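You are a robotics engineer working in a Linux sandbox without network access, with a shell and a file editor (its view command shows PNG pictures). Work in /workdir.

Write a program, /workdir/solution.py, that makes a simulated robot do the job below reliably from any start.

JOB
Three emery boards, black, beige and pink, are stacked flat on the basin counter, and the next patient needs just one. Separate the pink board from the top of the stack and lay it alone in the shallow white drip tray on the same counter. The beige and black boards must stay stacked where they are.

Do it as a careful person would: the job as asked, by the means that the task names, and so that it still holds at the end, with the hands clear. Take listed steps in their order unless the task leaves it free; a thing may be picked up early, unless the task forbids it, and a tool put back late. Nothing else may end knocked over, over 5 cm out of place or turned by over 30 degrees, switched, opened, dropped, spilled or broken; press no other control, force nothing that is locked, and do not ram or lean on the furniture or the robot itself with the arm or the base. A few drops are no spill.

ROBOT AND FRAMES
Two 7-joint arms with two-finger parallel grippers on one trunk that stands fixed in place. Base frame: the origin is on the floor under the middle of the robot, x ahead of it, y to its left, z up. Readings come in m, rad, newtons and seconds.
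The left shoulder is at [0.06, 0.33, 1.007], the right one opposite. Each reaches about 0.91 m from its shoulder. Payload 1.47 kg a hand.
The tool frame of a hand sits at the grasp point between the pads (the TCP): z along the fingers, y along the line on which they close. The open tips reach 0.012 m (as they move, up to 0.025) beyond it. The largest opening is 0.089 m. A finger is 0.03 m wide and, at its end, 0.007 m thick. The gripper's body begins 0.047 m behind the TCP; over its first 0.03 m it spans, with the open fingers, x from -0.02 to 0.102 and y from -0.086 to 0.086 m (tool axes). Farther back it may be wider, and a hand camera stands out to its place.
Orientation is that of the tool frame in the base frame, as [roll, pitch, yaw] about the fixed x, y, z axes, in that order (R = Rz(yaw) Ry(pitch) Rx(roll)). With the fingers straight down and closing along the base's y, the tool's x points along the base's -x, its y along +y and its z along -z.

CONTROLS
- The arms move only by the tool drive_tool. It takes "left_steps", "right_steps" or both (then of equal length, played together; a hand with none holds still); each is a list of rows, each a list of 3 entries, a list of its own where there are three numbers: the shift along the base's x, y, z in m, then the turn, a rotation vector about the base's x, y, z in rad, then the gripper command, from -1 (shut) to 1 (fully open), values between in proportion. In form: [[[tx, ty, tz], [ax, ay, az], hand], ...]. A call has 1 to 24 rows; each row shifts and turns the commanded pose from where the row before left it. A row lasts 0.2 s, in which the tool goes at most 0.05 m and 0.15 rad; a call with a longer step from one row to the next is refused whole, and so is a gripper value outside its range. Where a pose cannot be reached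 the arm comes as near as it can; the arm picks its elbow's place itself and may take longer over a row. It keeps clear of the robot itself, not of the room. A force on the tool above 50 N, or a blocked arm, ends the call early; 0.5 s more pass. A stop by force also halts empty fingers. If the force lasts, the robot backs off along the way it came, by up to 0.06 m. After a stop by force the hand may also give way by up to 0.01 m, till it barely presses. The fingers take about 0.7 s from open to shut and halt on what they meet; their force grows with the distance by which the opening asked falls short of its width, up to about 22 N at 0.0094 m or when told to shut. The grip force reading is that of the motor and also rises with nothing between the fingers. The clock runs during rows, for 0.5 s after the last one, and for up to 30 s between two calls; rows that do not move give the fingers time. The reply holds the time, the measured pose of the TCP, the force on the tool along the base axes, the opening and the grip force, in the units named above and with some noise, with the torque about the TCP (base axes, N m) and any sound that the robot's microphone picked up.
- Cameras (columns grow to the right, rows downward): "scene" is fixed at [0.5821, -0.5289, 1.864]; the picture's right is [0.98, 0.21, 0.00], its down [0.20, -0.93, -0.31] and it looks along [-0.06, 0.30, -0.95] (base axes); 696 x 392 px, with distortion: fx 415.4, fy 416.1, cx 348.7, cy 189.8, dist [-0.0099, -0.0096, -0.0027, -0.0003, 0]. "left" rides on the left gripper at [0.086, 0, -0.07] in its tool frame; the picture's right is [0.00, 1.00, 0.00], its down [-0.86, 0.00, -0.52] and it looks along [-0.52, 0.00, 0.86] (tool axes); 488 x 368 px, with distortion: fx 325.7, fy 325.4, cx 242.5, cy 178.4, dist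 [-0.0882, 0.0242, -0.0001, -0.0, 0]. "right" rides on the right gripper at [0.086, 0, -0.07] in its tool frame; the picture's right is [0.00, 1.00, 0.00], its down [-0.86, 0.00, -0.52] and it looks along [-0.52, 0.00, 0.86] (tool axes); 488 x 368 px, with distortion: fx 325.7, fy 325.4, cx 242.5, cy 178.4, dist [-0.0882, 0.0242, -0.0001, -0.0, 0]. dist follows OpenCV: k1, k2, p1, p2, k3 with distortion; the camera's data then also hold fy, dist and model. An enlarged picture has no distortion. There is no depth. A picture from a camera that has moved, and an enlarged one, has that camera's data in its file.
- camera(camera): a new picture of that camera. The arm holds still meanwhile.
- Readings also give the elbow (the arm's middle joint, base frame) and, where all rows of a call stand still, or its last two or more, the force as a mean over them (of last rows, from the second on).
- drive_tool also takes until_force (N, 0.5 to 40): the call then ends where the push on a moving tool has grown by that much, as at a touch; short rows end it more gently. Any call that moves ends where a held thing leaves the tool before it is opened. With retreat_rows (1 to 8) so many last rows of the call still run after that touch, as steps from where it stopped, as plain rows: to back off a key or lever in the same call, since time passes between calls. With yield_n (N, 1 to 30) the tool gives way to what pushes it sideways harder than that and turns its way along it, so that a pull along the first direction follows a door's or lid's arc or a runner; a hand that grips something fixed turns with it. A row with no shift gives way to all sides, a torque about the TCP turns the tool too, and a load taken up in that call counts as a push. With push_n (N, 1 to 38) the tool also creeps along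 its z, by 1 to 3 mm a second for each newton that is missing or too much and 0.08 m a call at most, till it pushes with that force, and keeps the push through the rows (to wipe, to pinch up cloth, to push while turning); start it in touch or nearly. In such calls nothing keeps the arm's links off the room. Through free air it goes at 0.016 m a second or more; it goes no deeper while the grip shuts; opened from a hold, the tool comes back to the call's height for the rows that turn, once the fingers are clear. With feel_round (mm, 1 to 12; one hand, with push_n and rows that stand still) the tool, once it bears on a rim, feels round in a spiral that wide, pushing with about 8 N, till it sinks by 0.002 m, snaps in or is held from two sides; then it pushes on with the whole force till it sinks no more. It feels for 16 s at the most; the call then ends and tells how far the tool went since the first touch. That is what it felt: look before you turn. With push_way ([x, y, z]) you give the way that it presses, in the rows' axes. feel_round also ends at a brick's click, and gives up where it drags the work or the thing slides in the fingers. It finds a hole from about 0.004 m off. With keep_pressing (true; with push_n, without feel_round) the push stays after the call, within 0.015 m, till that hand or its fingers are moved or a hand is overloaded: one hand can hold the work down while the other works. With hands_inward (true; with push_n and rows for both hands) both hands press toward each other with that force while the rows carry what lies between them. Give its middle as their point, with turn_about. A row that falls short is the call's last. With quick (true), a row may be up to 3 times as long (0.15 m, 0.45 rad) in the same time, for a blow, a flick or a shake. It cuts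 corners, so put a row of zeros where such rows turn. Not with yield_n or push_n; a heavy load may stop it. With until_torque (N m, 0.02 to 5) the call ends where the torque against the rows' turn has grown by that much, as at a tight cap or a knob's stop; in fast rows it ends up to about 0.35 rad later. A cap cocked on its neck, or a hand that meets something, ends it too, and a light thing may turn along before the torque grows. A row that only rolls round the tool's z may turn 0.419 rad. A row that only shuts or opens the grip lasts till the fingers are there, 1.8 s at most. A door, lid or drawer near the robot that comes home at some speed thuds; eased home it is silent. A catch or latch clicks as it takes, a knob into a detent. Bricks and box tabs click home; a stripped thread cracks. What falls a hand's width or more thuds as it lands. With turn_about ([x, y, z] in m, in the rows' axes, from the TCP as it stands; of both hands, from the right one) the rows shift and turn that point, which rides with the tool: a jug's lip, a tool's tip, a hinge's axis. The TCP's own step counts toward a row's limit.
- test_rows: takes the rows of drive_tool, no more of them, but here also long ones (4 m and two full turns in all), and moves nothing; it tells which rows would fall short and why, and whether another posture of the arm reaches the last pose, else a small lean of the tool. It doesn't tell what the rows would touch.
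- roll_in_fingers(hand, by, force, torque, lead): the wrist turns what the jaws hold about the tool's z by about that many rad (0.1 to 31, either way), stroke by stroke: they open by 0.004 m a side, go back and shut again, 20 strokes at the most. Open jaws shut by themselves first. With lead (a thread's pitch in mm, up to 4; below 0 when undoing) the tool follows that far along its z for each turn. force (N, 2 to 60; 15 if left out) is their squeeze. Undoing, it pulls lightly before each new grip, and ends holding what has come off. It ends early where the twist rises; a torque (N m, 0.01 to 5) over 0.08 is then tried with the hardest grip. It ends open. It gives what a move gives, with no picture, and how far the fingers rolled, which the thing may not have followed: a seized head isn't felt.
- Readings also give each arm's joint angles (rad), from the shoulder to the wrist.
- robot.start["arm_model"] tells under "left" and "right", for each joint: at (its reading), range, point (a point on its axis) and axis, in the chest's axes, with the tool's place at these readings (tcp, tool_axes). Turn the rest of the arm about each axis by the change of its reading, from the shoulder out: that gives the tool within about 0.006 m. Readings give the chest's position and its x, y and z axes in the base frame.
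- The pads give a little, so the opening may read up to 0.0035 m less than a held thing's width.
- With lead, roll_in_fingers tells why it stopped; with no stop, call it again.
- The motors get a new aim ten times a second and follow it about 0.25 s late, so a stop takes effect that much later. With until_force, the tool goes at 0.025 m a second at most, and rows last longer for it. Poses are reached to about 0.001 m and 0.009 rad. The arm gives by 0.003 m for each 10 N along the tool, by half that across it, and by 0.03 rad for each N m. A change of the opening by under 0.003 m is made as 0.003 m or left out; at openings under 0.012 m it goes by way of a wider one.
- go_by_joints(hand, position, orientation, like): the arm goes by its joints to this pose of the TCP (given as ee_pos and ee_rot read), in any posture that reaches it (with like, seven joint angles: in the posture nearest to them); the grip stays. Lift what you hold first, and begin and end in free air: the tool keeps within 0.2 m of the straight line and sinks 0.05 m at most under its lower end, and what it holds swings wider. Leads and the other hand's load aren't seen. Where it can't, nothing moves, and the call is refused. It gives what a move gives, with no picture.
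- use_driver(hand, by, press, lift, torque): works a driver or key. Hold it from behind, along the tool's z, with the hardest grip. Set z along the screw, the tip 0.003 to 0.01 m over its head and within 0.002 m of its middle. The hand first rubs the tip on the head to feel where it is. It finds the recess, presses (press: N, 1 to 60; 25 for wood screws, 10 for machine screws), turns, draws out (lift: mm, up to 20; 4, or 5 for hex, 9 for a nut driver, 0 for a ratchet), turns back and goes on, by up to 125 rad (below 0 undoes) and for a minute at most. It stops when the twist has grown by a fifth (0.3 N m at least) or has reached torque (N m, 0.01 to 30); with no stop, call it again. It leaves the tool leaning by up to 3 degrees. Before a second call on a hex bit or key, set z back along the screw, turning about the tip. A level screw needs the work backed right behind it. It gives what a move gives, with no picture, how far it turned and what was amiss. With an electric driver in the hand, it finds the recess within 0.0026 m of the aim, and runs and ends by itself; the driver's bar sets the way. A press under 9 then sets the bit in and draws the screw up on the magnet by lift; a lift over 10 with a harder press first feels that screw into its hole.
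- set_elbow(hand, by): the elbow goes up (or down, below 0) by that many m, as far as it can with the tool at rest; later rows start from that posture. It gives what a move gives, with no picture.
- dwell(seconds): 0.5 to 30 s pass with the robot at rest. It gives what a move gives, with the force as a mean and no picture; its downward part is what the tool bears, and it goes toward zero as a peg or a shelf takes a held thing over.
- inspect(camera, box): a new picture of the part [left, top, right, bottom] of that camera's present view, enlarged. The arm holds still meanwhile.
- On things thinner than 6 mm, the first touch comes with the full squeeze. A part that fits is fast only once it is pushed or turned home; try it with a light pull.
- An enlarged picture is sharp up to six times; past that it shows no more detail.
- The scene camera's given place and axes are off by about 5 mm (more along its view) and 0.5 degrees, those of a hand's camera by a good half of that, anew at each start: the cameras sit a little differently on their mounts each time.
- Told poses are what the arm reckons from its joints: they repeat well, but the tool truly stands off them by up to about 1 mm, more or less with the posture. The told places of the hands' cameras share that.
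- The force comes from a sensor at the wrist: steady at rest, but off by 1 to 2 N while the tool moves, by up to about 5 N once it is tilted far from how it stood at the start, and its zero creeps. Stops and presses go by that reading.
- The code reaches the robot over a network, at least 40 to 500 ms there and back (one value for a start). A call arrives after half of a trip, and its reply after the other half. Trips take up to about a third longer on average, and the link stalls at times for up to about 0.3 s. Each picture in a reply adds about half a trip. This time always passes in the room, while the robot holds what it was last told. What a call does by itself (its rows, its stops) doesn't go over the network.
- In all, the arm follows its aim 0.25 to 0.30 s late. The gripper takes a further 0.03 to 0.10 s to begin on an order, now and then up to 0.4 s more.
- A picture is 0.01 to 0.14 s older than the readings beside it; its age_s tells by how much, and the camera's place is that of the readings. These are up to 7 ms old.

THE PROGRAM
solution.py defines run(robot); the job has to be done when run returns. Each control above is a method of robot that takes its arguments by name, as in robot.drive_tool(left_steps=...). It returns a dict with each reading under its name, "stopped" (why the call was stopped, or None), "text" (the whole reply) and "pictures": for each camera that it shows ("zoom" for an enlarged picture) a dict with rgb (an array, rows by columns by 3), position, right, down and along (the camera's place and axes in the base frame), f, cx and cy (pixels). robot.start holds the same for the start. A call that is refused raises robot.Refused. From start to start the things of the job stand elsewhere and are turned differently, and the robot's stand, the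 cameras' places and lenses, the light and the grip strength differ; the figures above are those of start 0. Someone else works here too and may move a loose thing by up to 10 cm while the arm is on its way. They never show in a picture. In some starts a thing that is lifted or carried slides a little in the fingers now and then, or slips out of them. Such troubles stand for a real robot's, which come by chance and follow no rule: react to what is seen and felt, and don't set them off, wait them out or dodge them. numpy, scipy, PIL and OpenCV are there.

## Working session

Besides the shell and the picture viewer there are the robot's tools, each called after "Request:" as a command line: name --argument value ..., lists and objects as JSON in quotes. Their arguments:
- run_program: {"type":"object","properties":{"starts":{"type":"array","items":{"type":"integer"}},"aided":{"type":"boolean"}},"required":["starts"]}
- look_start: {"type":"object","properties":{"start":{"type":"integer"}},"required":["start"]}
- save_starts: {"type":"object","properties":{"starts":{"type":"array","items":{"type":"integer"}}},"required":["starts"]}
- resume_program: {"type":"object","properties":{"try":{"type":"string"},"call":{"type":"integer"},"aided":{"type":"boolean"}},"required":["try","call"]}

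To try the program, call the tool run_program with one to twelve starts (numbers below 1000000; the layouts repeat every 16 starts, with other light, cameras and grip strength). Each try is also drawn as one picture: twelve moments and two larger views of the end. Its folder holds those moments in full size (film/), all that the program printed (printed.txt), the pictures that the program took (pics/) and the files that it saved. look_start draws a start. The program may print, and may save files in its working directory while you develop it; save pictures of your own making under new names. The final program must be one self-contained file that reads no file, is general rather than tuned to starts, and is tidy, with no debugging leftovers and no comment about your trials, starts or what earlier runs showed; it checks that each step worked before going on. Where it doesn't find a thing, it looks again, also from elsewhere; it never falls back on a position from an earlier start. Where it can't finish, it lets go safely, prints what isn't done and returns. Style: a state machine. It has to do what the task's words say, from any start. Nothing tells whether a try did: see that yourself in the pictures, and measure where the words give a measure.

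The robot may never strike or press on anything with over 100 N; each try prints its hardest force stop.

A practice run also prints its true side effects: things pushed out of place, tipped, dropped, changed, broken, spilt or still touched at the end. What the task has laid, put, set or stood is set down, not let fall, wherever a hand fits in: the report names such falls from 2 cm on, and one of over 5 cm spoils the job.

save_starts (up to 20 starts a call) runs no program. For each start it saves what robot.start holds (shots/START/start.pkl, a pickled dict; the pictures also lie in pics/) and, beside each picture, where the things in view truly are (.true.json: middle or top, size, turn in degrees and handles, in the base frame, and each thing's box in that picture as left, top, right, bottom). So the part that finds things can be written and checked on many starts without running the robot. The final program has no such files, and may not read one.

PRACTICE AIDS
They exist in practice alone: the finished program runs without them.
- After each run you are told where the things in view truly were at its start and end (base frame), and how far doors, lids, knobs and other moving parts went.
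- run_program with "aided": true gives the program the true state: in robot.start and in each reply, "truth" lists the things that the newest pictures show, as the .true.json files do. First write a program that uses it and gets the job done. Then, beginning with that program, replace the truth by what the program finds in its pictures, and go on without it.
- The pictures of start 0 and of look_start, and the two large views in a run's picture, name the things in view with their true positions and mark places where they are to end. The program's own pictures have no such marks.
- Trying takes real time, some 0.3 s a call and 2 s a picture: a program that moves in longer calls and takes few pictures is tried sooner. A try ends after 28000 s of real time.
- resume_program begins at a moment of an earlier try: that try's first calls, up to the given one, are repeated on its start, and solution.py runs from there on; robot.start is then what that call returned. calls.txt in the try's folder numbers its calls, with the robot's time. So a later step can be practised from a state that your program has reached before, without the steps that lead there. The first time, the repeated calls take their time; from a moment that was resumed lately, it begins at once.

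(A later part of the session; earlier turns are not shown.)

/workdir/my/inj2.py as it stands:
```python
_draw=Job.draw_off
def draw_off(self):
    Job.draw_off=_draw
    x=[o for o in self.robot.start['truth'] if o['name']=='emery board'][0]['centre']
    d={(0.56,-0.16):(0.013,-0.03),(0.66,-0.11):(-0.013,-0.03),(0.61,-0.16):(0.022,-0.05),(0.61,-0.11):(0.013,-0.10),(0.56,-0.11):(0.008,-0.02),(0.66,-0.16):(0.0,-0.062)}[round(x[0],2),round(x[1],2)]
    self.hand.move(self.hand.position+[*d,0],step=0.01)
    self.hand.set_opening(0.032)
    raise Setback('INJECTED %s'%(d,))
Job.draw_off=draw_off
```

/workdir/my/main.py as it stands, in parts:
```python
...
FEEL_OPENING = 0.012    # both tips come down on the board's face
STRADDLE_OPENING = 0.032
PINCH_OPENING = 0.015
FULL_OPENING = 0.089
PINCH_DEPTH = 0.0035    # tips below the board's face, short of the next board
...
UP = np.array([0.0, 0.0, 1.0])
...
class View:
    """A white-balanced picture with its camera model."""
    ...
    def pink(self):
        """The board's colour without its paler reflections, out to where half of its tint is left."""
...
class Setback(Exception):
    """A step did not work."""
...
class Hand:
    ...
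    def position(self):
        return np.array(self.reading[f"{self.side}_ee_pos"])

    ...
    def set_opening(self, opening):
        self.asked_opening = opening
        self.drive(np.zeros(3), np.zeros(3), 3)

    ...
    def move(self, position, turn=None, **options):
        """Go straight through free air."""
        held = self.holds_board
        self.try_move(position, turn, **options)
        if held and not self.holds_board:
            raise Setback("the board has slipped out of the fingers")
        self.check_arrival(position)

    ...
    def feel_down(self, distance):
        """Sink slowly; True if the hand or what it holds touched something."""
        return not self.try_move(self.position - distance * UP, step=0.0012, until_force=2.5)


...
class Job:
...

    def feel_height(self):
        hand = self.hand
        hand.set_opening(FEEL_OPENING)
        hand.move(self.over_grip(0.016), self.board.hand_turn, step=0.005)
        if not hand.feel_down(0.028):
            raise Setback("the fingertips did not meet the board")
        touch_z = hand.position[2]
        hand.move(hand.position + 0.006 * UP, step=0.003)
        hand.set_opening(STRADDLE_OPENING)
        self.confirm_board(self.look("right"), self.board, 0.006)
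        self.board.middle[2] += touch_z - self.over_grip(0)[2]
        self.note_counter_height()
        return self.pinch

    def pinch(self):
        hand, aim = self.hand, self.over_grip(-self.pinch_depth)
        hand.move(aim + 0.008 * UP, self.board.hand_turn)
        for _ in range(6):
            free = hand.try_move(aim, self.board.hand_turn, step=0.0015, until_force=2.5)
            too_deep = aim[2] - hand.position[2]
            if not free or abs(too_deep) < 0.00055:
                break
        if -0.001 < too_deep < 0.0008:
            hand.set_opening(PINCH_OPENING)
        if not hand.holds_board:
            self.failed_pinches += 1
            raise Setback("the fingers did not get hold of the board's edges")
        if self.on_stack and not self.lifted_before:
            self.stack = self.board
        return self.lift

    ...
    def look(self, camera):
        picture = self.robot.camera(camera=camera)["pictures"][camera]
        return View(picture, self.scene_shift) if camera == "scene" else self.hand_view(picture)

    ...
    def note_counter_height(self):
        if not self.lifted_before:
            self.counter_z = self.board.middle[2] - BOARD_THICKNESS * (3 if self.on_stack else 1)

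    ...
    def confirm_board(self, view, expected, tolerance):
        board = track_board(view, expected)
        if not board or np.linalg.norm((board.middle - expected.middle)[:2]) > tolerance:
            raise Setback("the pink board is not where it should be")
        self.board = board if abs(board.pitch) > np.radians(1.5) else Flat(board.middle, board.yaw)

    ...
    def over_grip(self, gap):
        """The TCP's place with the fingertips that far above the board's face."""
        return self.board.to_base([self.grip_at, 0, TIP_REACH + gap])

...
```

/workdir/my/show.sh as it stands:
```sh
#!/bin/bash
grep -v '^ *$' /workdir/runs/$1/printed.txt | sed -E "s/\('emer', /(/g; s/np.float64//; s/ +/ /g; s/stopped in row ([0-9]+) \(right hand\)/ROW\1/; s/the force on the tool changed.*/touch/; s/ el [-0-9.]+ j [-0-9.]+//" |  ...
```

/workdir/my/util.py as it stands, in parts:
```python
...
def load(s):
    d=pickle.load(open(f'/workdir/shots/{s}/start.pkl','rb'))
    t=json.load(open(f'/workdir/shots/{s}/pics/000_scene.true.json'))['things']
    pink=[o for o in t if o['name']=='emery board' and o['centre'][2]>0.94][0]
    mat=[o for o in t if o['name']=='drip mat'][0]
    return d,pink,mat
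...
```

```bash
cd /workdir/my && head -30 ../runs/013_start0/calls.txt | cut -c1-140; ./show.sh 013_start0 170 | sed -n 18,44p
```

```text
1 3.3 s drive_tool
2 3.6 s camera
3 6.2 s go_by_joints
4 6.5 s camera
5 7.8 s drive_tool
6 8.1 s camera
7 12.8 s drive_tool
8 14.4 s drive_tool
9 14.8 s camera
10 16.6 s drive_tool
11 18.0 s drive_tool
12 21.3 s drive_tool
13 22.7 s drive_tool
14 24.3 s drive_tool
15 24.7 s camera
16 25.9 s drive_tool
17 28.0 s drive_tool
18 29.0 s drive_tool
19 31.2 s drive_tool
20 33.1 s drive_tool
21 33.4 s camera
22 35.1 s drive_tool
23 36.7 s drive_tool
24 38.1 s drive_tool
25 39.6 s drive_tool
26 41.2 s drive_tool
27 43.0 s drive_tool
28 45.3 s go_by_joints
29 45.7 s camera
30 47.6 s drive_tool
11 feel_height 18.0 [0.5603, -0.1582, 0.9799] [-180. -0.4 -90.1] F [0.1, -0.3, -0.1] o 0.012 0.1 
12 feel_height 21.3 [0.5609, -0.1585, 0.9683] [-180. -0.4 -90.1] F [0.4, -0.6, 1.5] o 0.012 0.0 ROW13: touch
13 feel_height 22.7 [0.5606, -0.1587, 0.9742] [-180. -0.4 -90.1] F [0.1, 0.0, 0.5] o 0.012 0.1 
14 feel_height 24.3 [0.5606, -0.1586, 0.9742] [180. -0.4 -90.6] F [0.0, -0.1, 0.3] o 0.0319 0.0 
15 feel_height PIC right [([0.56, -0.16, 0.941], -90.0, 0), ([0.56, -0.145, 0.937], -90.0, 0), ([0.56, -0.13, 0.932], -90.0, 0), ('drip', [0.626, -0.445, 0.934], 8.0, 0)]
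 track_board F([ 0.5607 -0.1586 0.9399] y-90.3 p0.2)
16 pinch 25.9 [0.5605, -0.1583, 0.9727] [-179.6 0.2 -90.1] F [0.2, -0.1, 0.1] o 0.0319 0.1 
17 pinch 28.0 [0.5608, -0.1585, 0.9655] [179.9 0.1 -90.1] F [0.1, -0.1, 0.0] o 0.0319 0.0 
18 pinch 29.0 [0.5601, -0.1588, 0.9644] [180. 0.1 -90.6] F [0.2, -0.2, 0.0] o 0.0319 0.0 
19 pinch 31.2 [0.5604, -0.1587, 0.9643] [180. 0.1 -90.6] F [0.3, -0.4, 0.1] o 0.0199 21.8 
20 lift 33.1 [0.5603, -0.1585, 0.9723] [180. 0.1 -90.1] F [0.0, -0.4, 0.0] o 0.0199 22.2 
21 lift PIC right [([0.56, -0.16, 0.949], -90.0, 0), ([0.56, -0.145, 0.937], -90.0, 0), ([0.56, -0.13, 0.932], -90.0, 0), ('drip', [0.626, -0.445, 0.934], 8.0, 0)]
 track_board F([ 0.5609 -0.1584 0.9476] y-90.5 p0.3)
22 draw_off 35.1 [0.5738, -0.1885, 0.9719] [180. 0.1 -90.1] F [-0.1, -0.2, -0.1] o 0.0199 21.5 
23 draw_off 36.7 [0.5738, -0.1887, 0.9719] [180. 0.1 -90.1] F [-0.2, -0.3, -0.1] o 0.0319 0.2 
draw_off: INJECTED (0.013, -0.03)
24 recover 38.1 [0.5738, -0.1887, 0.9719] [180. 0.1 -90.1] F [0.0, -0.3, -0.1] o 0.0319 0.1 
25 recover 39.6 [0.5738, -0.1888, 0.9719] [180. 0.1 -90.1] F [0.0, -0.3, -0.1] o 0.0319 0.1 
26 recover 41.2 [0.5741, -0.1886, 0.9877] [180. 0.1 -90.1] F [0.3, -0.8, 0.0] o 0.0319 0.0 
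27 recover 43.0 [0.5734, -0.1888, 1.08] [180. 0.1 -90.1] F [0.0, -0.4, 0.2] o 0.0319 0.0 
28 recover JOINTS 45.3 [0.2999, -0.2798, 1.1894] [ 179.9 0. -119.8] F [0.1, -0.4, 0.3] o 0.0319 0.0 el -0.17 j [-0.86 -0.86 0.47 1.94 0.38 1.98 1.7 ] 
29 survey PIC scene [([0.583, -0.191, 0.94], -90.0, 90), ([0.56, -0.145, 0.937], -90.0, 0), ([0.56, -0.13, 0.932], -90.0, 0), ('drip', [0.626, -0.445, 0.934], 8.0, 0)]
 find_board None
30 survey 47.6 [0.2997, -0.2798, 1.1903] [ 179.8 -0.1 -120.2] F [0.3, -0.3, 0.2] o 0.0888 0.0 
31 survey JOINTS 50.2 [0.55, -0.3299, 1.1905] [-180. -0.1 -160. ] F [0.6, -0.5, 0.5] o 0.0888 0.1 el -0.2031 j [-2.23 -0.81 1.24 1.13 0.92 2.11 2.25] 
32 survey PIC right [([0.583, -0.191, 0.94], -90.0, 90), ('drip', [0.626, -0.445, 0.934], 8.0, 0), ([0.56, -0.145, 0.937], -90.0, 0), ([0.56, -0.13, 0.932], -90.0, 0)]
 find_board None
```

```bash
cd /workdir/my && python - <<'E'
s=open('main.py').read()
old=s[s.index("    def feel_height(self):"):s.index("    def pinch(self):")]
new='''    def feel_height(self):
        """Touch the board's face; twice after a slip, as the first touch flattens a leaning board."""
        hand = self.hand
        for _ in range(2 if self.lifted_before else 1):
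            hand.set_opening(FEEL_OPENING)
            hand.move(self.over_grip(0.016), self.board.hand_turn, step=0.005)
            if not hand.feel_down(0.028):
                raise Setback("the fingertips did not meet the board")
            touch_z = hand.position[2]
            hand.move(hand.position + 0.006 * UP, step=0.003)
            hand.set_opening(NARROW_OPENING if self.failed_pinches % 2 else STRADDLE_OPENING)
            self.confirm_board(self.look("right"), self.board, 0.006)
            self.board.middle[2] += touch_z - self.over_grip(0)[2]
        self.note_counter_height()
        return self.pinch

'''
s=s.replace(old,new)
s=s.replace("STRADDLE_OPENING = 0.032\n","STRADDLE_OPENING = 0.032\nNARROW_OPENING = 0.025  # straddles a board that has little room beside it\n")
open('main.py','w').write(s)
E
cat main.py dev_tail.py inj2.py > ../solution.py
```

```text
(no output)
```

Request:
run_program --starts '[0,1,2,22,3,7]' --aided true

```text
start 0: the program ran to its end; ended at 295 s after 164 calls; force stops 0; side effects: none; picture: runs/015_start0/film.png
truly, at the start (base frame, m): emery board middle [0.56, -0.16, 0.941], turned -90.0 degrees; drip mat top [0.626, -0.445, 0.934], turned 8.0 degrees; drip tray middle [0.626, -0.445, 0.934], turned 8.0 degrees; emery board middle [0.56, -0.13, 0.932], turned -90.0 degrees; emery board middle [0.56, -0.145, 0.937], turned -90.0 degrees
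truly, at the end (base frame, m): emery board middle [0.625, -0.446, 0.936], turned -171.0 degrees; drip mat top [0.626, -0.445, 0.934], turned 8.0 degrees; emery board middle [0.56, -0.145, 0.937], turned -90.0 degrees; pot autoclave start button middle [0.615, 0.367, 0.97], slid to -0.0 (shut 0.0, open 0.003); emery board middle [0.56, -0.13, 0.932], turned -90.0 degrees; air pump power switch middle [0.703, 0.159, 0.992], turned to -10.0 degrees (shut -10.0, open 10.0); drip tray middle [0.626, -0.445, 0.934], turned 8.0 degrees
truly, parts that move: pot autoclave start button slides from 0 (shut) to 3 (open) mm: -0 at the start, -0 to -0 on the way, -0 at the end; air pump power switch turns from -10 (shut) to 10 (open) degrees: -10 at the start, -10 to -10 on the way, -10 at the end; cold tap turns from 0 (shut) to 120 (open) degrees: 0 at the start, 0 to 0 on the way, 0 at the end; hot tap turns from 0 (shut) to 120 (open) degrees: 0 at the start, 0 to 0 on the way, 0 at the end; towel dispenser cover turns from 0 (shut) to 92 (open) degrees: -0 at the start, -0 to -0 on the way, -0 at the end
9373] y-171.4 p-1.9)
      find_tray (F([ 0.6257 -0.446   0.9383] y8.0 p0.0), np.float64(0.9470540149919289))
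      room_in_tray 0.033955183624531926
      cover 0.8018667710523809
      cover 0.003420219197289257
Done: the pink board lies alone in the drip tray, the other two are still stacked.
.

start 1: the program ran to its end; ended at 164 s after 105 calls; force stops 0; side effects: none; picture: runs/015_start1/film.png
truly, at the start (base frame, m): emery board middle [0.66, -0.11, 0.941], turned -90.0 degrees; drip mat top [0.752, -0.387, 0.934], turned -1.0 degrees; drip tray middle [0.752, -0.387, 0.934], turned -1.0 degrees; emery board middle [0.66, -0.095, 0.937], turned -90.0 degrees; emery board middle [0.66, -0.08, 0.932], turned -90.0 degrees
truly, at the end (base frame, m): emery board middle [0.753, -0.387, 0.936], turned 178.0 degrees; drip mat top [0.752, -0.387, 0.934], turned -1.0 degrees
truly, parts that move: cold tap turns from 0 (shut) to 120 (open) degrees: 0 at the start, 0 to 0 on the way, 0 at the end; hot tap turns from 0 (shut) to 120 (open) degrees: 0 at the start, 0 to 0 on the way, 0 at the end; air pump power switch turns from -10 (shut) to 10 (open) degrees: -10 at the start, -10 to -10 on the way, -10 at the end; towel dispenser cover turns from 0 (shut) to 92 (open) degrees: -0 at the start, -0 to -0 on the way, -0 at the end
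377] y-181.9 p0.1)
      find_tray (F([ 0.7532 -0.3868  0.9382] y178.0 p0.0), np.float64(1.1007510257763171))
      room_in_tray 0.03198256974420281
      cover 0.7590373693105973
      cover 0.0008497661603168007
Done: the pink board lies alone in the drip tray, the other two are still stacked.
.

start 2: the program ran to its end; ended at 148 s after 100 calls; force stops 0; side effects: none; picture: runs/015_start2/film.png
truly, at the start (base frame, m): emery board middle [0.61, -0.16, 0.941], turned -90.0 degrees; drip mat top [0.723, -0.429, 0.934], turned -1.0 degrees; emery board middle [0.61, -0.13, 0.932], turned -90.0 degrees; emery board middle [0.61, -0.145, 0.937], turned -90.0 degrees; air pump power switch middle [0.753, 0.159, 0.992], turned to -10.0 degrees (shut -10.0, open 10.0); air pump middle [0.75, 0.2, 0.966], turned -98.0 degrees
truly, at the end (base frame, m): emery board middle [0.717, -0.429, 0.936], turned 178.0 degrees; drip mat top [0.723, -0.429, 0.934], turned -1.0 degrees; pot autoclave start button middle [0.665, 0.367, 0.97], slid to -0.0 (shut 0.0, open 0.003); emery board middle [0.61, -0.145, 0.937], turned -90.0 degrees; emery board middle [0.61, -0.13, 0.932], turned -90.0 degrees; air pump power switch middle [0.753, 0.159, 0.992], turned to -10.0 degrees (shut -10.0, open 10.0); air pump middle [0.75, 0.2, 0.966], turned -98.0 degrees
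truly, parts that move: air pump power switch turns from -10 (shut) to 10 (open) degrees: -10 at the start, -10 to -10 on the way, -10 at the end; pot autoclave start button slides from 0 (shut) to 3 (open) mm: -0 at the start, -0 to -0 on the way, -0 at the end; cold tap turns from 0 (shut) to 120 (open) degrees: 0 at the start, 0 to 0 on the way, 0 at the end; hot tap turns from 0 (shut) to 120 (open) degrees: 0 at the start, 0 to 0 on the way, 0 at the end; towel dispenser cover turns from 0 (shut) to 92 (open) degrees: -0 at the start, -0 to -0 on the way, -0 at the end
387] y-182.0 p0.9)
      find_tray (F([ 0.7194 -0.4291  0.9382] y178.0 p0.0), np.float64(0.986906230437254))
      room_in_tray 0.028008338129714355
      cover 0.9881158682221354
      cover 0.0012998014558553473
Done: the pink board lies alone in the drip tray, the other two are still stacked.
.

start 22: the program ran to its end; ended at 98 s after 68 calls; force stops 0; side effects: none; picture: runs/015_start22/film.png
truly, at the start (base frame, m): emery board middle [0.56, -0.11, 0.941], turned -90.0 degrees; drip mat top [0.654, -0.372, 0.934], turned -11.0 degrees; emery board middle [0.56, -0.08, 0.932], turned -90.0 degrees; emery board middle [0.56, -0.095, 0.937], turned -90.0 degrees; air pump power switch middle [0.703, 0.209, 0.992], turned to -10.0 degrees (shut -10.0, open 10.0); drip tray middle [0.654, -0.372, 0.934], turned -11.0 degrees; air pump middle [0.7, 0.25, 0.966], turned -98.0 degrees
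truly, at the end (base frame, m): emery board middle [0.65, -0.371, 0.936], turned 173.0 degrees; drip mat top [0.654, -0.372, 0.934], turned -11.0 degrees; pot autoclave start button middle [0.615, 0.417, 0.97], slid to -0.0 (shut 0.0, open 0.003); emery board middle [0.561, -0.095, 0.937], turned -90.0 degrees; air pump power switch middle [0.703, 0.209, 0.992], turned to -10.0 degrees (shut -10.0, open 10.0); emery board middle [0.56, -0.08, 0.932], turned -90.0 degrees; pot autoclave latch middle [0.757, 0.348, 1.272], turned to 0.0 degrees (shut 0.0, open 90.0); air pump middle [0.7, 0.25, 0.966], turned -98.0 degrees; drip tray middle [0.654, -0.372, 0.934], turned -11.0 degrees
truly, parts that move: air pump power switch turns from -10 (shut) to 10 (open) degrees: -10 at the start, -10 to -10 on the way, -10 at the end; pot autoclave start button slides from 0 (shut) to 3 (open) mm: -0 at the start, -0 to -0 on the way, -0 at the end; pot autoclave latch turns from 0 (shut) to 90 (open) degrees: 0 at the start, 0 to 0 on the way, 0 at the end; cold tap turns from 0 (shut) to 120 (open) degrees: 0 at the start, 0 to 0 on the way, 0 at the end; hot tap turns from 0 (shut) to 120 (open) degrees: 0 at the start, 0 to 0 on the way, 0 at the end; towel dispenser cover turns from 0 (shut) to 92 (open) degrees: -0 at the start, -0 to -0 on the way, -0 at the end
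9377] y-187.1 p0.9)
      find_tray (F([ 0.652  -0.3711  0.9379] y168.0 p0.0), np.float64(0.897489140470702))
      room_in_tray 0.031095980424533775
      cover 0.8213785827213342
      cover 0.002319464247596549
Done: the pink board lies alone in the drip tray, the other two are still stacked.
.

start 3: the program ran to its end; ended at 154 s after 100 calls; force stops 0; side effects: none; picture: runs/015_start3/film.png
truly, at the start (base frame, m): emery board middle [0.61, -0.11, 0.941], turned -90.0 degrees; drip mat top [0.676, -0.37, 0.934], turned -5.0 degrees; emery board middle [0.61, -0.08, 0.932], turned -90.0 degrees; emery board middle [0.61, -0.095, 0.937], turned -90.0 degrees; drip tray middle [0.676, -0.37, 0.934], turned -5.0 degrees
truly, at the end (base frame, m): emery board middle [0.676, -0.369, 0.936], turned 176.0 degrees; drip mat top [0.676, -0.37, 0.934], turned -5.0 degrees; emery board middle [0.61, -0.095, 0.937], turned -91.0 degrees; air pump middle [0.75, 0.25, 0.966], turned -98.0 degrees
truly, parts that move: hot tap turns from 0 (shut) to 120 (open) degrees: 0 at the start, 0 to 0 on the way, 0 at the end
8 ] y-183.2 p0.1)
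      find_tray (F([ 0.6763 -0.3691  0.9384] y176.0 p0.0), np.float64(1.0149246063675648))
      room_in_tray 0.03386947855529346
      cover 0.9206594319649245
      cover 0.00024326692696748084
Done: the pink board lies alone in the drip tray, the other two are still stacked.
.

start 7: the program ran to its end; ended at 107 s after 67 calls; force stops 0; side effects: none; picture: runs/015_start7/film.png
truly, at the start (base frame, m): emery board middle [0.66, -0.16, 0.941], turned -90.0 degrees; drip mat top [0.75, -0.424, 0.934], turned 169.0 degrees; emery board middle [0.66, -0.13, 0.932], turned -90.0 degrees; emery board middle [0.66, -0.145, 0.937], turned -90.0 degrees; drip tray middle [0.75, -0.424, 0.934], turned 169.0 degrees
truly, at the end (base frame, m): emery board middle [0.754, -0.426, 0.936], turned 173.0 degrees; drip mat top [0.75, -0.424, 0.934], turned 169.0 degrees; pot autoclave start button middle [0.715, 0.367, 0.97], slid to -0.0 (shut 0.0, open 0.003)
truly, parts that move: pot autoclave start button slides from 0 (shut) to 3 (open) mm: -0 at the start, -0 to -0 on the way, -0 at the end; air pump power switch turns from -10 (shut) to 10 (open) degrees: -10 at the start, -10 to -10 on the way, -10 at the end
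.9379] y-186.6 p0.4)
      find_tray (F([ 0.7494 -0.4246  0.9382] y170.0 p0.0), np.float64(1.0441874386064716))
      room_in_tray 0.02730384455535922
      cover 0.9358318690658459
      cover 0.00974853158895916
Done: the pink board lies alone in the drip tray, the other two are still stacked.
.
```

```bash
cd /workdir/my && for s in 0 1 2 22 3 7; do echo == $s; grep -E '^[a-z_]+:' ../runs/015_start$s/printed.txt; awk '/^[0-9]+ /{print $2}' ../runs/015_start$s/printed.txt | uniq | tr '\n' ' '; echo; done; ./show.sh 015_start0 130 | sed -n '38,230p' | grep -vE 'recover|find_tray|room_in|approach|survey [0-9]|cover'
```

```text
== 0
draw_off: INJECTED (0.013, -0.03)
lift: the pink board is not where it should be
lift: the pink board is not where it should be
make_room survey approach line_up feel_height pinch lift draw_off recover survey approach line_up feel_height pinch lift recover survey approach line_up feel_height pinch lift recover survey approach line_up feel_height pinch lift draw_clear lay survey approach line_up feel_height pinch lift draw_off carry lay survey 
== 1
draw_off: INJECTED (-0.013, -0.03)
make_room survey approach line_up feel_height pinch lift draw_off recover survey approach line_up feel_height pinch lift draw_clear lay survey approach line_up feel_height pinch lift draw_off carry lay survey 
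== 2
draw_off: INJECTED (0.022, -0.05)
make_room survey approach line_up feel_height pinch lift draw_off recover survey approach line_up feel_height pinch lift draw_clear lay survey approach line_up feel_height pinch lift draw_off carry lay survey 
== 22
draw_off: INJECTED (0.008, -0.02)
make_room survey approach line_up feel_height pinch lift draw_off recover survey approach line_up feel_height pinch lift draw_off carry lay survey 
== 3
draw_off: INJECTED (0.013, -0.1)
draw_off: the board has slipped out of the fingers
make_room survey approach line_up feel_height pinch lift draw_off recover survey approach line_up feel_height pinch lift draw_off recover survey approach line_up feel_height pinch lift draw_off carry lay survey 
== 7
draw_off: the board has slipped out of the fingers
make_room survey approach line_up feel_height pinch lift draw_off recover survey approach line_up feel_height pinch lift draw_off carry lay survey 
28 survey PIC scene [([0.58, -0.19, 0.937], -90.0, 27), ([0.56, -0.145, 0.937], -90.0, 0), ([0.56, -0.13, 0.932], -90.0, 0), ('dri
 find_board F([ 0.5811 -0.1895 0.9387] y-90.0 p-0.2)
 find_board F([ 0.5817 -0.1903 0.9405] y-90.0 p-1.4)
 find_board F([ 0.5813 -0.188 0.9344] y-89.9 p1.6)
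34 line_up 58.6 [0.5815, -0.2212, 1.0409] [-180. -0.1 -90.3] F [0.0, -0.2, 0.3] o 0.0319 0.0 
35 line_up 60.4 [0.5817, -0.2603, 0.9798] [-179.9 1.3 -89.8] F [0.1, -0.3, 0.2] o 0.0319 0.0 
36 line_up PIC right [([0.58, -0.19, 0.937], -90.0, 27), ([0.56, -0.145, 0.937], -90.0, 0), ([0.56, -0.13, 0.932], -90.0, 0), ('dr
 jaw_offset -0.0001
 track_board F([ 0.5812 -0.188 0.9335] y-89.8 p1.2)
37 feel_height 62.5 [0.5816, -0.2603, 0.9797] [-180. 1.7 -89.8] F [0.3, -0.3, -0.1] o 0.012 0.0 
38 feel_height 63.9 [0.5818, -0.2492, 0.9749] [179.9 -0.2 -89.8] F [0.5, -0.8, -0.1] o 0.012 0.1 
39 feel_height 67.7 [0.5815, -0.2492, 0.9597] [179.9 -0.1 -89.8] F [-0.2, -0.4, 0.5] o 0.012 0.0 ROW15: touch
40 feel_height 69.1 [0.5814, -0.2493, 0.9657] [179.9 -0.2 -89.8] F [-0.3, -0.3, -0.1] o 0.012 0.0 
41 feel_height 71.0 [0.5814, -0.2493, 0.9655] [179.9 -0.2 -89.8] F [-0.4, -0.3, 0.0] o 0.0319 0.1 
42 feel_height PIC right [([0.583, -0.189, 0.932], -89.0, 0), ([0.56, -0.145, 0.937], -90.0, 0), ([0.56, -0.13, 0.932], -90.0, 0),
 track_board F([ 0.5838 -0.1898 0.9335] y-89.2 p1.5)
43 feel_height 73.3 [0.5814, -0.2493, 0.9655] [179.9 -0.2 -89.8] F [-0.3, -0.2, -0.1] o 0.012 0.0 
44 feel_height 75.0 [0.5846, -0.2513, 0.9758] [-179.9 1.6 -89.2] F [0.0, -0.4, 0.0] o 0.012 0.0 
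45 feel_height 78.9 [0.5849, -0.2519, 0.9599] [-179.9 1.6 -89.3] F [0.0, -0.9, 0.3] o 0.012 0.3 ROW15: touch
46 feel_height 80.3 [0.5848, -0.2515, 0.9659] [-179.9 1.6 -89.2] F [0.3, -0.5, 0.2] o 0.012 0.0 
47 feel_height 81.9 [0.5849, -0.2515, 0.9659] [-179.9 1.6 -89.2] F [0.3, -0.6, 0.2] o 0.0319 0.0 
48 feel_height PIC right [([0.583, -0.189, 0.932], -89.0, 0), ([0.56, -0.145, 0.937], -90.0, 0), ([0.56, -0.13, 0.932], -90.0, 0),
 track_board F([ 0.5836 -0.1904 0.9343] y-89.1 p1.9)
49 pinch 83.4 [0.5838, -0.2517, 0.9647] [-179.9 1.6 -89.2] F [-0.2, -0.7, 0.3] o 0.0319 0.0 
50 pinch 85.4 [0.5848, -0.2525, 0.9561] [180. 2.1 -89.2] F [0.1, -0.7, 0.3] o 0.0319 0.0 
51 pinch 87.7 [0.5846, -0.2525, 0.9561] [180. 2.1 -89.2] F [0.1, -0.8, 0.4] o 0.0199 21.4 
52 lift 90.3 [0.5848, -0.2523, 0.9719] [179.8 -0.1 -89.2] F [-0.4, -0.5, 0.1] o 0.0199 21.9 
53 lift PIC right [([0.583, -0.19, 0.946], -89.0, 2), ([0.56, -0.145, 0.937], -90.0, 0), ([0.56, -0.13, 0.932], -90.0, 0), ('drip'
 track_board None
lift: the pink board is not where it should be
60 survey PIC scene [([0.583, -0.19, 0.932], -89.0, 0), ([0.56, -0.145, 0.937], -90.0, 0), ([0.56, -0.13, 0.932], -90.0, 0), ('dri
 find_board F([ 0.5847 -0.1911 0.9384] y-89.1 p-1.6)
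 find_board F([ 0.5853 -0.1876 0.9283] y-89.1 p0.7)
 find_board F([ 0.5847 -0.1874 0.9288] y-89.1 p0.7)
66 line_up 118.5 [0.5857, -0.2177, 1.0285] [180. -0.1 -88.9] F [-0.4, -0.6, 0.1] o 0.0316 0.1 
67 line_up 120.3 [0.5859, -0.2578, 0.9746] [179.7 1. -88.9] F [0.0, -0.8, 0.1] o 0.0316 0.0 
68 line_up PIC right [([0.583, -0.19, 0.932], -89.0, 0), ([0.56, -0.145, 0.937], -90.0, 0), ([0.56, -0.13, 0.932], -90.0, 0), ('dr
 jaw_offset -0.0006000000000000001
 track_board F([ 0.584 -0.189 0.9316] y-89.1 p1.2)
69 feel_height 122.5 [0.586, -0.2577, 0.9751] [179.8 0.9 -88.9] F [0.0, -0.8, -0.1] o 0.0115 0.1 
70 feel_height 124.2 [0.5852, -0.248, 0.9733] [-180. -0.1 -89.4] F [-0.1, -0.7, -0.2] o 0.0115 0.0 
71 feel_height 127.6 [0.5848, -0.2475, 0.9595] [-180. 0. -89.4] F [-0.1, -0.8, 0.0] o 0.0115 0.0 ROW13: touch
72 feel_height 129.1 [0.5845, -0.2474, 0.9652] [-180. 0. -89.4] F [0.1, -0.8, -0.1] o 0.0115 0.0 
73 feel_height 130.7 [0.5845, -0.2474, 0.9651] [-180. 0. -89.4] F [0.1, -0.9, -0.2] o 0.0316 0.0 
74 feel_height PIC right [([0.583, -0.19, 0.932], -89.0, 0), ([0.56, -0.145, 0.937], -90.0, 0), ([0.56, -0.13, 0.932], -90.0, 0), 
 track_board F([ 0.5839 -0.1894 0.9328] y-89.1 p1.7)
75 feel_height 132.7 [0.5845, -0.2474, 0.9651] [-180. 0. -89.4] F [0.0, -0.8, -0.2] o 0.0115 0.0 
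76 feel_height 134.1 [0.585, -0.2499, 0.9755] [-179.8 1.5 -89. ] F [-0.2, -0.7, -0.3] o 0.0115 0.1 
77 feel_height 138.1 [0.5852, -0.2496, 0.9599] [-179.8 1.5 -89. ] F [0.0, -0.8, -0.2] o 0.0115 0.1 ROW16: touch
78 feel_height 139.5 [0.585, -0.2497, 0.9658] [-179.8 1.5 -89. ] F [0.0, -0.7, 0.2] o 0.0115 0.1 
79 feel_height 141.5 [0.5851, -0.2497, 0.9658] [-179.8 1.5 -89. ] F [0.0, -0.9, 0.1] o 0.0316 0.1 
80 feel_height PIC right [([0.584, -0.19, 0.932], -89.0, 0), ([0.56, -0.145, 0.937], -90.0, 0), ([0.56, -0.13, 0.932], -90.0, 0), 
 track_board F([ 0.5842 -0.1908 0.9348] y-88.7 p1.9)
81 pinch 143.2 [0.5852, -0.2506, 0.9646] [-179.9 2. -88.5] F [-0.1, -0.8, 0.2] o 0.0316 0.0 
82 pinch 145.3 [0.5854, -0.2508, 0.9559] [-179.9 2. -88.5] F [0.4, -0.6, 0.2] o 0.0316 0.1 
83 pinch 147.3 [0.5854, -0.2508, 0.9561] [-179.9 2. -89. ] F [0.4, -0.8, 0.2] o 0.0199 21.6 
84 lift 150.0 [0.5861, -0.25, 0.9725] [180. -0.2 -88.5] F [-0.1, -0.6, -0.2] o 0.0199 21.7 
85 lift PIC right [([0.584, -0.19, 0.946], -89.0, 2), ([0.56, -0.145, 0.937], -90.0, 0), ([0.56, -0.13, 0.932], -90.0, 0), ('drip'
 track_board None
lift: the pink board is not where it should be
92 survey PIC scene [([0.584, -0.19, 0.932], -88.0, 0), ([0.56, -0.145, 0.937], -90.0, 0), ([0.56, -0.13, 0.932], -90.0, 0), ('dri
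 find_board F([ 0.5852 -0.1911 0.9384] y-88.5 p-1.6)
 find_board F([ 0.5852 -0.1889 0.9313] y-88.5 p-0.6)
 find_board F([ 0.5845 -0.1873 0.9283] y-88.4 p1.0)
98 line_up 177.8 [0.5854, -0.2187, 1.0314] [-179.9 0.2 -88.5] F [0.1, -0.7, -0.1] o 0.0319 0.2 
99 line_up 179.6 [0.5868, -0.2566, 0.9735] [179.9 0.8 -88.5] F [0.4, -0.6, 0.2] o 0.0319 0.0 
100 line_up PIC right [([0.584, -0.19, 0.932], -88.0, 0), ([0.56, -0.145, 0.937], -90.0, 0), ([0.56, -0.13, 0.932], -90.0, 0), ('d
 jaw_offset -0.0006000000000000001
 track_board F([ 0.5843 -0.1887 0.9315] y-88.4 p1.7)
101 feel_height 181.7 [0.5869, -0.2569, 0.9739] [179.9 0.8 -88.5] F [0.3, -0.7, 0.2] o 0.012 0.0 
102 feel_height 182.9 [0.5856, -0.2492, 0.9703] [-179.8 1.9 -88.5] F [-0.2, -0.8, -0.4] o 0.012 0.0 
103 feel_height 186.0 [0.5866, -0.2495, 0.9599] [-179.8 1.9 -88.5] F [0.2, -0.3, 0.6] o 0.012 0.2 ROW11: touch
104 feel_height 187.4 [0.586, -0.2493, 0.9656] [-179.7 1.9 -88.5] F [0.1, -0.4, -0.1] o 0.012 0.0 
105 feel_height 189.1 [0.586, -0.2494, 0.9656] [-179.7 1.9 -88.5] F [0.2, -0.4, -0.2] o 0.0319 0.0 
106 feel_height PIC right [([0.584, -0.19, 0.932], -88.0, 0), ([0.56, -0.145, 0.937], -90.0, 0), ([0.56, -0.13, 0.932], -90.0, 0),
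 track_board F([ 0.5848 -0.19 0.9331] y-88.3 p1.5)
107 feel_height 191.2 [0.586, -0.2494, 0.9656] [-179.7 1.9 -88.5] F [0.1, -0.5, -0.1] o 0.012 0.0 
108 feel_height 192.7 [0.5868, -0.2489, 0.9764] [179.6 -0.3 -88. ] F [0.2, -0.9, 0.3] o 0.012 0.2 
109 feel_height 196.8 [0.5868, -0.2494, 0.9597] [179.6 -0.2 -88. ] F [-0.1, -0.4, 0.6] o 0.012 0.1 ROW17: touch
110 feel_height 198.2 [0.5868, -0.2489, 0.966] [179.6 -0.2 -88. ] F [-0.2, -0.8, -0.2] o 0.012 0.2 
111 feel_height 200.1 [0.5868, -0.249, 0.9659] [179.6 -0.2 -88. ] F [-0.1, -0.8, -0.1] o 0.0319 0.0 
112 feel_height PIC right [([0.584, -0.19, 0.932], -88.0, 0), ([0.56, -0.145, 0.937], -90.0, 0), ([0.56, -0.13, 0.932], -90.0, 0),
 track_board F([ 0.5847 -0.1903 0.9339] y-88.3 p1.9)
113 pinch 201.6 [0.5859, -0.25, 0.9642] [179.9 2.2 -88.4] F [0.4, -0.5, 0.2] o 0.0319 0.1 
114 pinch 203.6 [0.5868, -0.2499, 0.9559] [-179.4 1.7 -88.4] F [-0.1, -0.7, 0.5] o 0.0319 0.0 
115 pinch 205.9 [0.5867, -0.2498, 0.9559] [-179.4 1.7 -88.4] F [0.0, -0.6, 0.0] o 0.0199 22.2 
116 lift 208.5 [0.5865, -0.2487, 0.973] [179.9 0. -88. ] F [-0.2, -0.6, -0.3] o 0.0199 21.7 
117 lift PIC right [([0.584, -0.19, 0.947], -88.0, 2), ([0.56, -0.145, 0.937], -90.0, 0), ([0.56, -0.13, 0.932], -90.0, 0), ('drip
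 track_board F([ 0.584 -0.1931 0.95 ] y-87.8 p-2.0)
118 draw_clear 211.8 [0.59, -0.3207, 0.9731] [179.9 0.1 -88. ] F [-0.1, -0.5, 0.1] o 0.0199 21.3 
119 draw_clear PIC right [([0.587, -0.261, 0.948], -88.0, 2), ('drip', [0.626, -0.445, 0.934], 8.0, 0), ([0.56, -0.145, 0.937], -9
 track_board F([ 0.5875 -0.2646 0.9499] y-87.8 p-1.8)
120 lay 216.5 [0.5899, -0.3207, 0.9562] [179.8 0.3 -87.9] F [-0.3, -0.7, 1.3] o 0.0199 21.5 ROW17: touch
121 lay 218.1 [0.59, -0.3207, 0.9563] [179.9 0.3 -87.9] F [0.1, -0.4, 0.3] o 0.0319 0.0 
122 lay 219.8 [0.5895, -0.3208, 0.971] [179.9 0.3 -87.9] F [0.3, -0.5, -0.2] o 0.0319 0.1 
123 lay 221.8 [0.5905, -0.3207, 1.08] [179.9 0.3 -87.9] F [0.4, -0.3, -0.4] o 0.0319 0.1 
124 lay JOINTS 224.2 [0.3002, -0.2805, 1.1898] [-179.7 -0.2 -120. ] F [-0.2, -1.0, -0.4] o 0.0319 0.2 el -0.1699 j [-0.86 -0.86 0.
125 survey PIC scene [([0.587, -0.261, 0.932], -88.0, 0), ([0.56, -0.145, 0.937], -90.0, 0), ([0.56, -0.13, 0.932], -90.0, 0), ('d
 find_board F([ 0.5873 -0.262 0.9383] y-87.8 p-1.5)
 find_board F([ 0.5883 -0.2583 0.9249] y-87.7 p2.2)
 find_board F([ 0.5878 -0.2596 0.9289] y-87.8 p0.8)
131 line_up 238.7 [0.5891, -0.2893, 1.0255] [180. 0. -87.9] F [0.2, -0.8, 0.2] o 0.0316 0.1 
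132 line_up 240.4 [0.5885, -0.2703, 0.975] [-179.8 0.6 -87.9] F [-0.2, -0.4, 0.3] o 0.0316 0.1 
133 line_up PIC right [([0.587, -0.261, 0.932], -88.0, 0), ([0.56, -0.145, 0.937], -90.0, 0), ([0.56, -0.13, 0.932], -90.0, 0), ('
 jaw_offset -0.0007
 track_board F([ 0.5873 -0.2596 0.9305] y-87.8 p0.0)
134 feel_height 242.6 [0.5885, -0.2703, 0.9753] [-179.7 0.6 -87.9] F [-0.2, -0.5, 0.3] o 0.0115 0.0 
135 feel_height 244.0 [0.5879, -0.2589, 0.9719] [179.8 0. -87.9] F [-0.3, -0.7, -0.1] o 0.0115 0.1 
136 feel_height 247.4 [0.5881, -0.2594, 0.9597] [179.8 0. -87.9] F [-0.2, -0.7, 0.5] o 0.0115 0.1 ROW13: touch
137 feel_height 248.9 [0.5877, -0.2589, 0.9655] [179.9 0. -87.9] F [0.0, -0.5, 0.1] o 0.0115 0.0 
138 feel_height 250.6 [0.5877, -0.2589, 0.9654] [179.8 0. -87.7] F [0.0, -0.5, -0.2] o 0.0316 0.0 
139 feel_height PIC right [([0.587, -0.261, 0.932], -88.0, 0), ([0.56, -0.145, 0.937], -90.0, 0), ([0.56, -0.13, 0.932], -90.0, 0)
 track_board F([ 0.5873 -0.2598 0.9313] y-87.9 p0.0)
140 feel_height 252.8 [0.5877, -0.259, 0.9654] [179.8 0. -87.7] F [0.1, -0.6, -0.2] o 0.0115 0.0 
141 feel_height 254.2 [0.588, -0.2601, 0.9764] [179.9 0. -87.7] F [0.3, -0.6, 0.1] o 0.0115 0.0 
142 feel_height 258.4 [0.5879, -0.2601, 0.9596] [179.9 0. -87.7] F [0.1, -0.6, 0.4] o 0.0115 0.1 ROW16: touch
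143 feel_height 260.0 [0.5875, -0.2605, 0.965] [179.9 0. -87.7] F [-0.2, -0.7, -0.2] o 0.0115 0.0 
144 feel_height 261.6 [0.5874, -0.2605, 0.965] [-179.7 0.1 -87.7] F [-0.1, -0.8, 0.3] o 0.0316 0.0 
145 feel_height PIC right [([0.587, -0.261, 0.932], -88.0, 0), ([0.56, -0.145, 0.937], -90.0, 0), ([0.56, -0.13, 0.932], -90.0, 0)
 track_board F([ 0.5876 -0.2599 0.9314] y-87.8 p-0.0)
146 pinch 263.1 [0.5873, -0.26, 0.9647] [179.8 0. -87.7] F [-0.1, -0.6, -0.1] o 0.0316 0.1 
147 pinch 265.7 [0.5875, -0.2593, 0.9568] [179.9 0.1 -88.2] F [-0.1, -0.4, 0.5] o 0.0316 0.1 ROW6: touch
148 pinch 267.9 [0.5876, -0.2592, 0.9569] [179.9 0. -88.2] F [0.0, -0.5, 0.2] o 0.0199 21.7 
149 lift 270.4 [0.5872, -0.26, 0.9727] [179.9 0. -87.7] F [-0.1, -0.1, -0.2] o 0.0199 21.8 
150 lift PIC right [([0.587, -0.262, 0.948], -87.0, 0), ([0.56, -0.145, 0.937], -90.0, 0), ([0.56, -0.13, 0.932], -90.0, 0), ('dri
 track_board F([ 0.587 -0.2608 0.9465] y-87.5 p0.2)
151 draw_off PIC scene [([0.587, -0.262, 0.948], -87.0, 0), ([0.56, -0.145, 0.937], -90.0, 0), ([0.56, -0.13, 0.932], -90.0, 0), (
152 draw_off 275.4 [0.5939, -0.4076, 0.9726] [-179.7 0.1 -87.6] F [-0.1, -0.5, 0.0] o 0.0199 21.5 
153 draw_off PIC right [([0.593, -0.41, 0.948], -87.0, 1), ('drip', [0.626, -0.445, 0.934], 8.0, 0), ([0.56, -0.145, 0.937], -90.0
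 track_board F([ 0.5939 -0.4089 0.9475] y-87.6 p-0.2)
154 draw_off PIC scene [([0.594, -0.409, 0.948], -87.0, 1), ('drip', [0.626, -0.445, 0.934], 8.0, 0), ([0.56, -0.145, 0.937], -90.
155 carry 281.0 [0.6263, -0.4462, 0.9732] [ 179.7 0. -171.7] F [-0.1, -0.4, 0.1] o 0.0199 22.3 
156 carry PIC right [([0.624, -0.446, 0.949], -171.0, 0), ('drip', [0.626, -0.445, 0.934], 8.0, 0), ([0.56, -0.145, 0.937], -90.0,
 track_board F([ 0.6257 -0.4454 0.9473] y-171.6 p-0.1)
157 carry PIC scene [([0.624, -0.446, 0.949], -171.0, 0), ('drip', [0.626, -0.445, 0.934], 8.0, 0), ([0.56, -0.145, 0.937], -90.0,
158 carry PIC right [([0.624, -0.446, 0.949], -171.0, 0), ('drip', [0.626, -0.445, 0.934], 8.0, 0), ([0.56, -0.145, 0.937], -90.0,
159 lay 286.3 [0.6269, -0.4455, 0.9606] [ 179.7 0. -171.6] F [-0.1, -0.6, 0.4] o 0.0199 21.9 ROW13: touch
160 lay 288.0 [0.627, -0.4455, 0.9606] [ 179.7 0. -171.6] F [0.0, -0.5, -0.1] o 0.0319 0.1 
161 lay 289.6 [0.6261, -0.4458, 0.9762] [ 179.7 0. -171.6] F [0.2, -0.5, 0.0] o 0.0319 0.1 
162 lay 291.6 [0.6274, -0.4453, 1.0802] [ 179.7 0. -171.5] F [0.1, -0.4, -0.2] o 0.0319 0.0 
163 lay JOINTS 294.7 [0.2997, -0.2802, 1.1897] [-179.9 -0.1 -119.8] F [0.1, -0.7, 0.2] o 0.0319 0.0 el -0.17 j [-0.86 -0.86 0.47 1
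```

```bash
cd /workdir/my && cat > refl.py <<'E'
import sys,pickle
from main import *
from PIL import Image
rows=[[],[]]
L=pickle.load(open(f'/workdir/runs/015_start0/log.pkl','rb'))
for st,cam,r,last in [l for l in L if l[0]=='lift'][:4]:
    v=View(r['pictures'][cam]);m=v.pink()
    rows[0].append((255*(np.clip(v.rgb,0,255)/255)**0.6).astype(np.uint8)[160:,160:320])
    rows[1].append(np.dstack([m*255]*3).astype(np.uint8)[160:,160:320])
Image.fromarray(cv2.resize(np.vstack([np.hstack(r) for r in rows]),None,fx=2,fy=2,interpolation=0)).save('refl.png')
E
python refl.py
```

```text
(no output)
```

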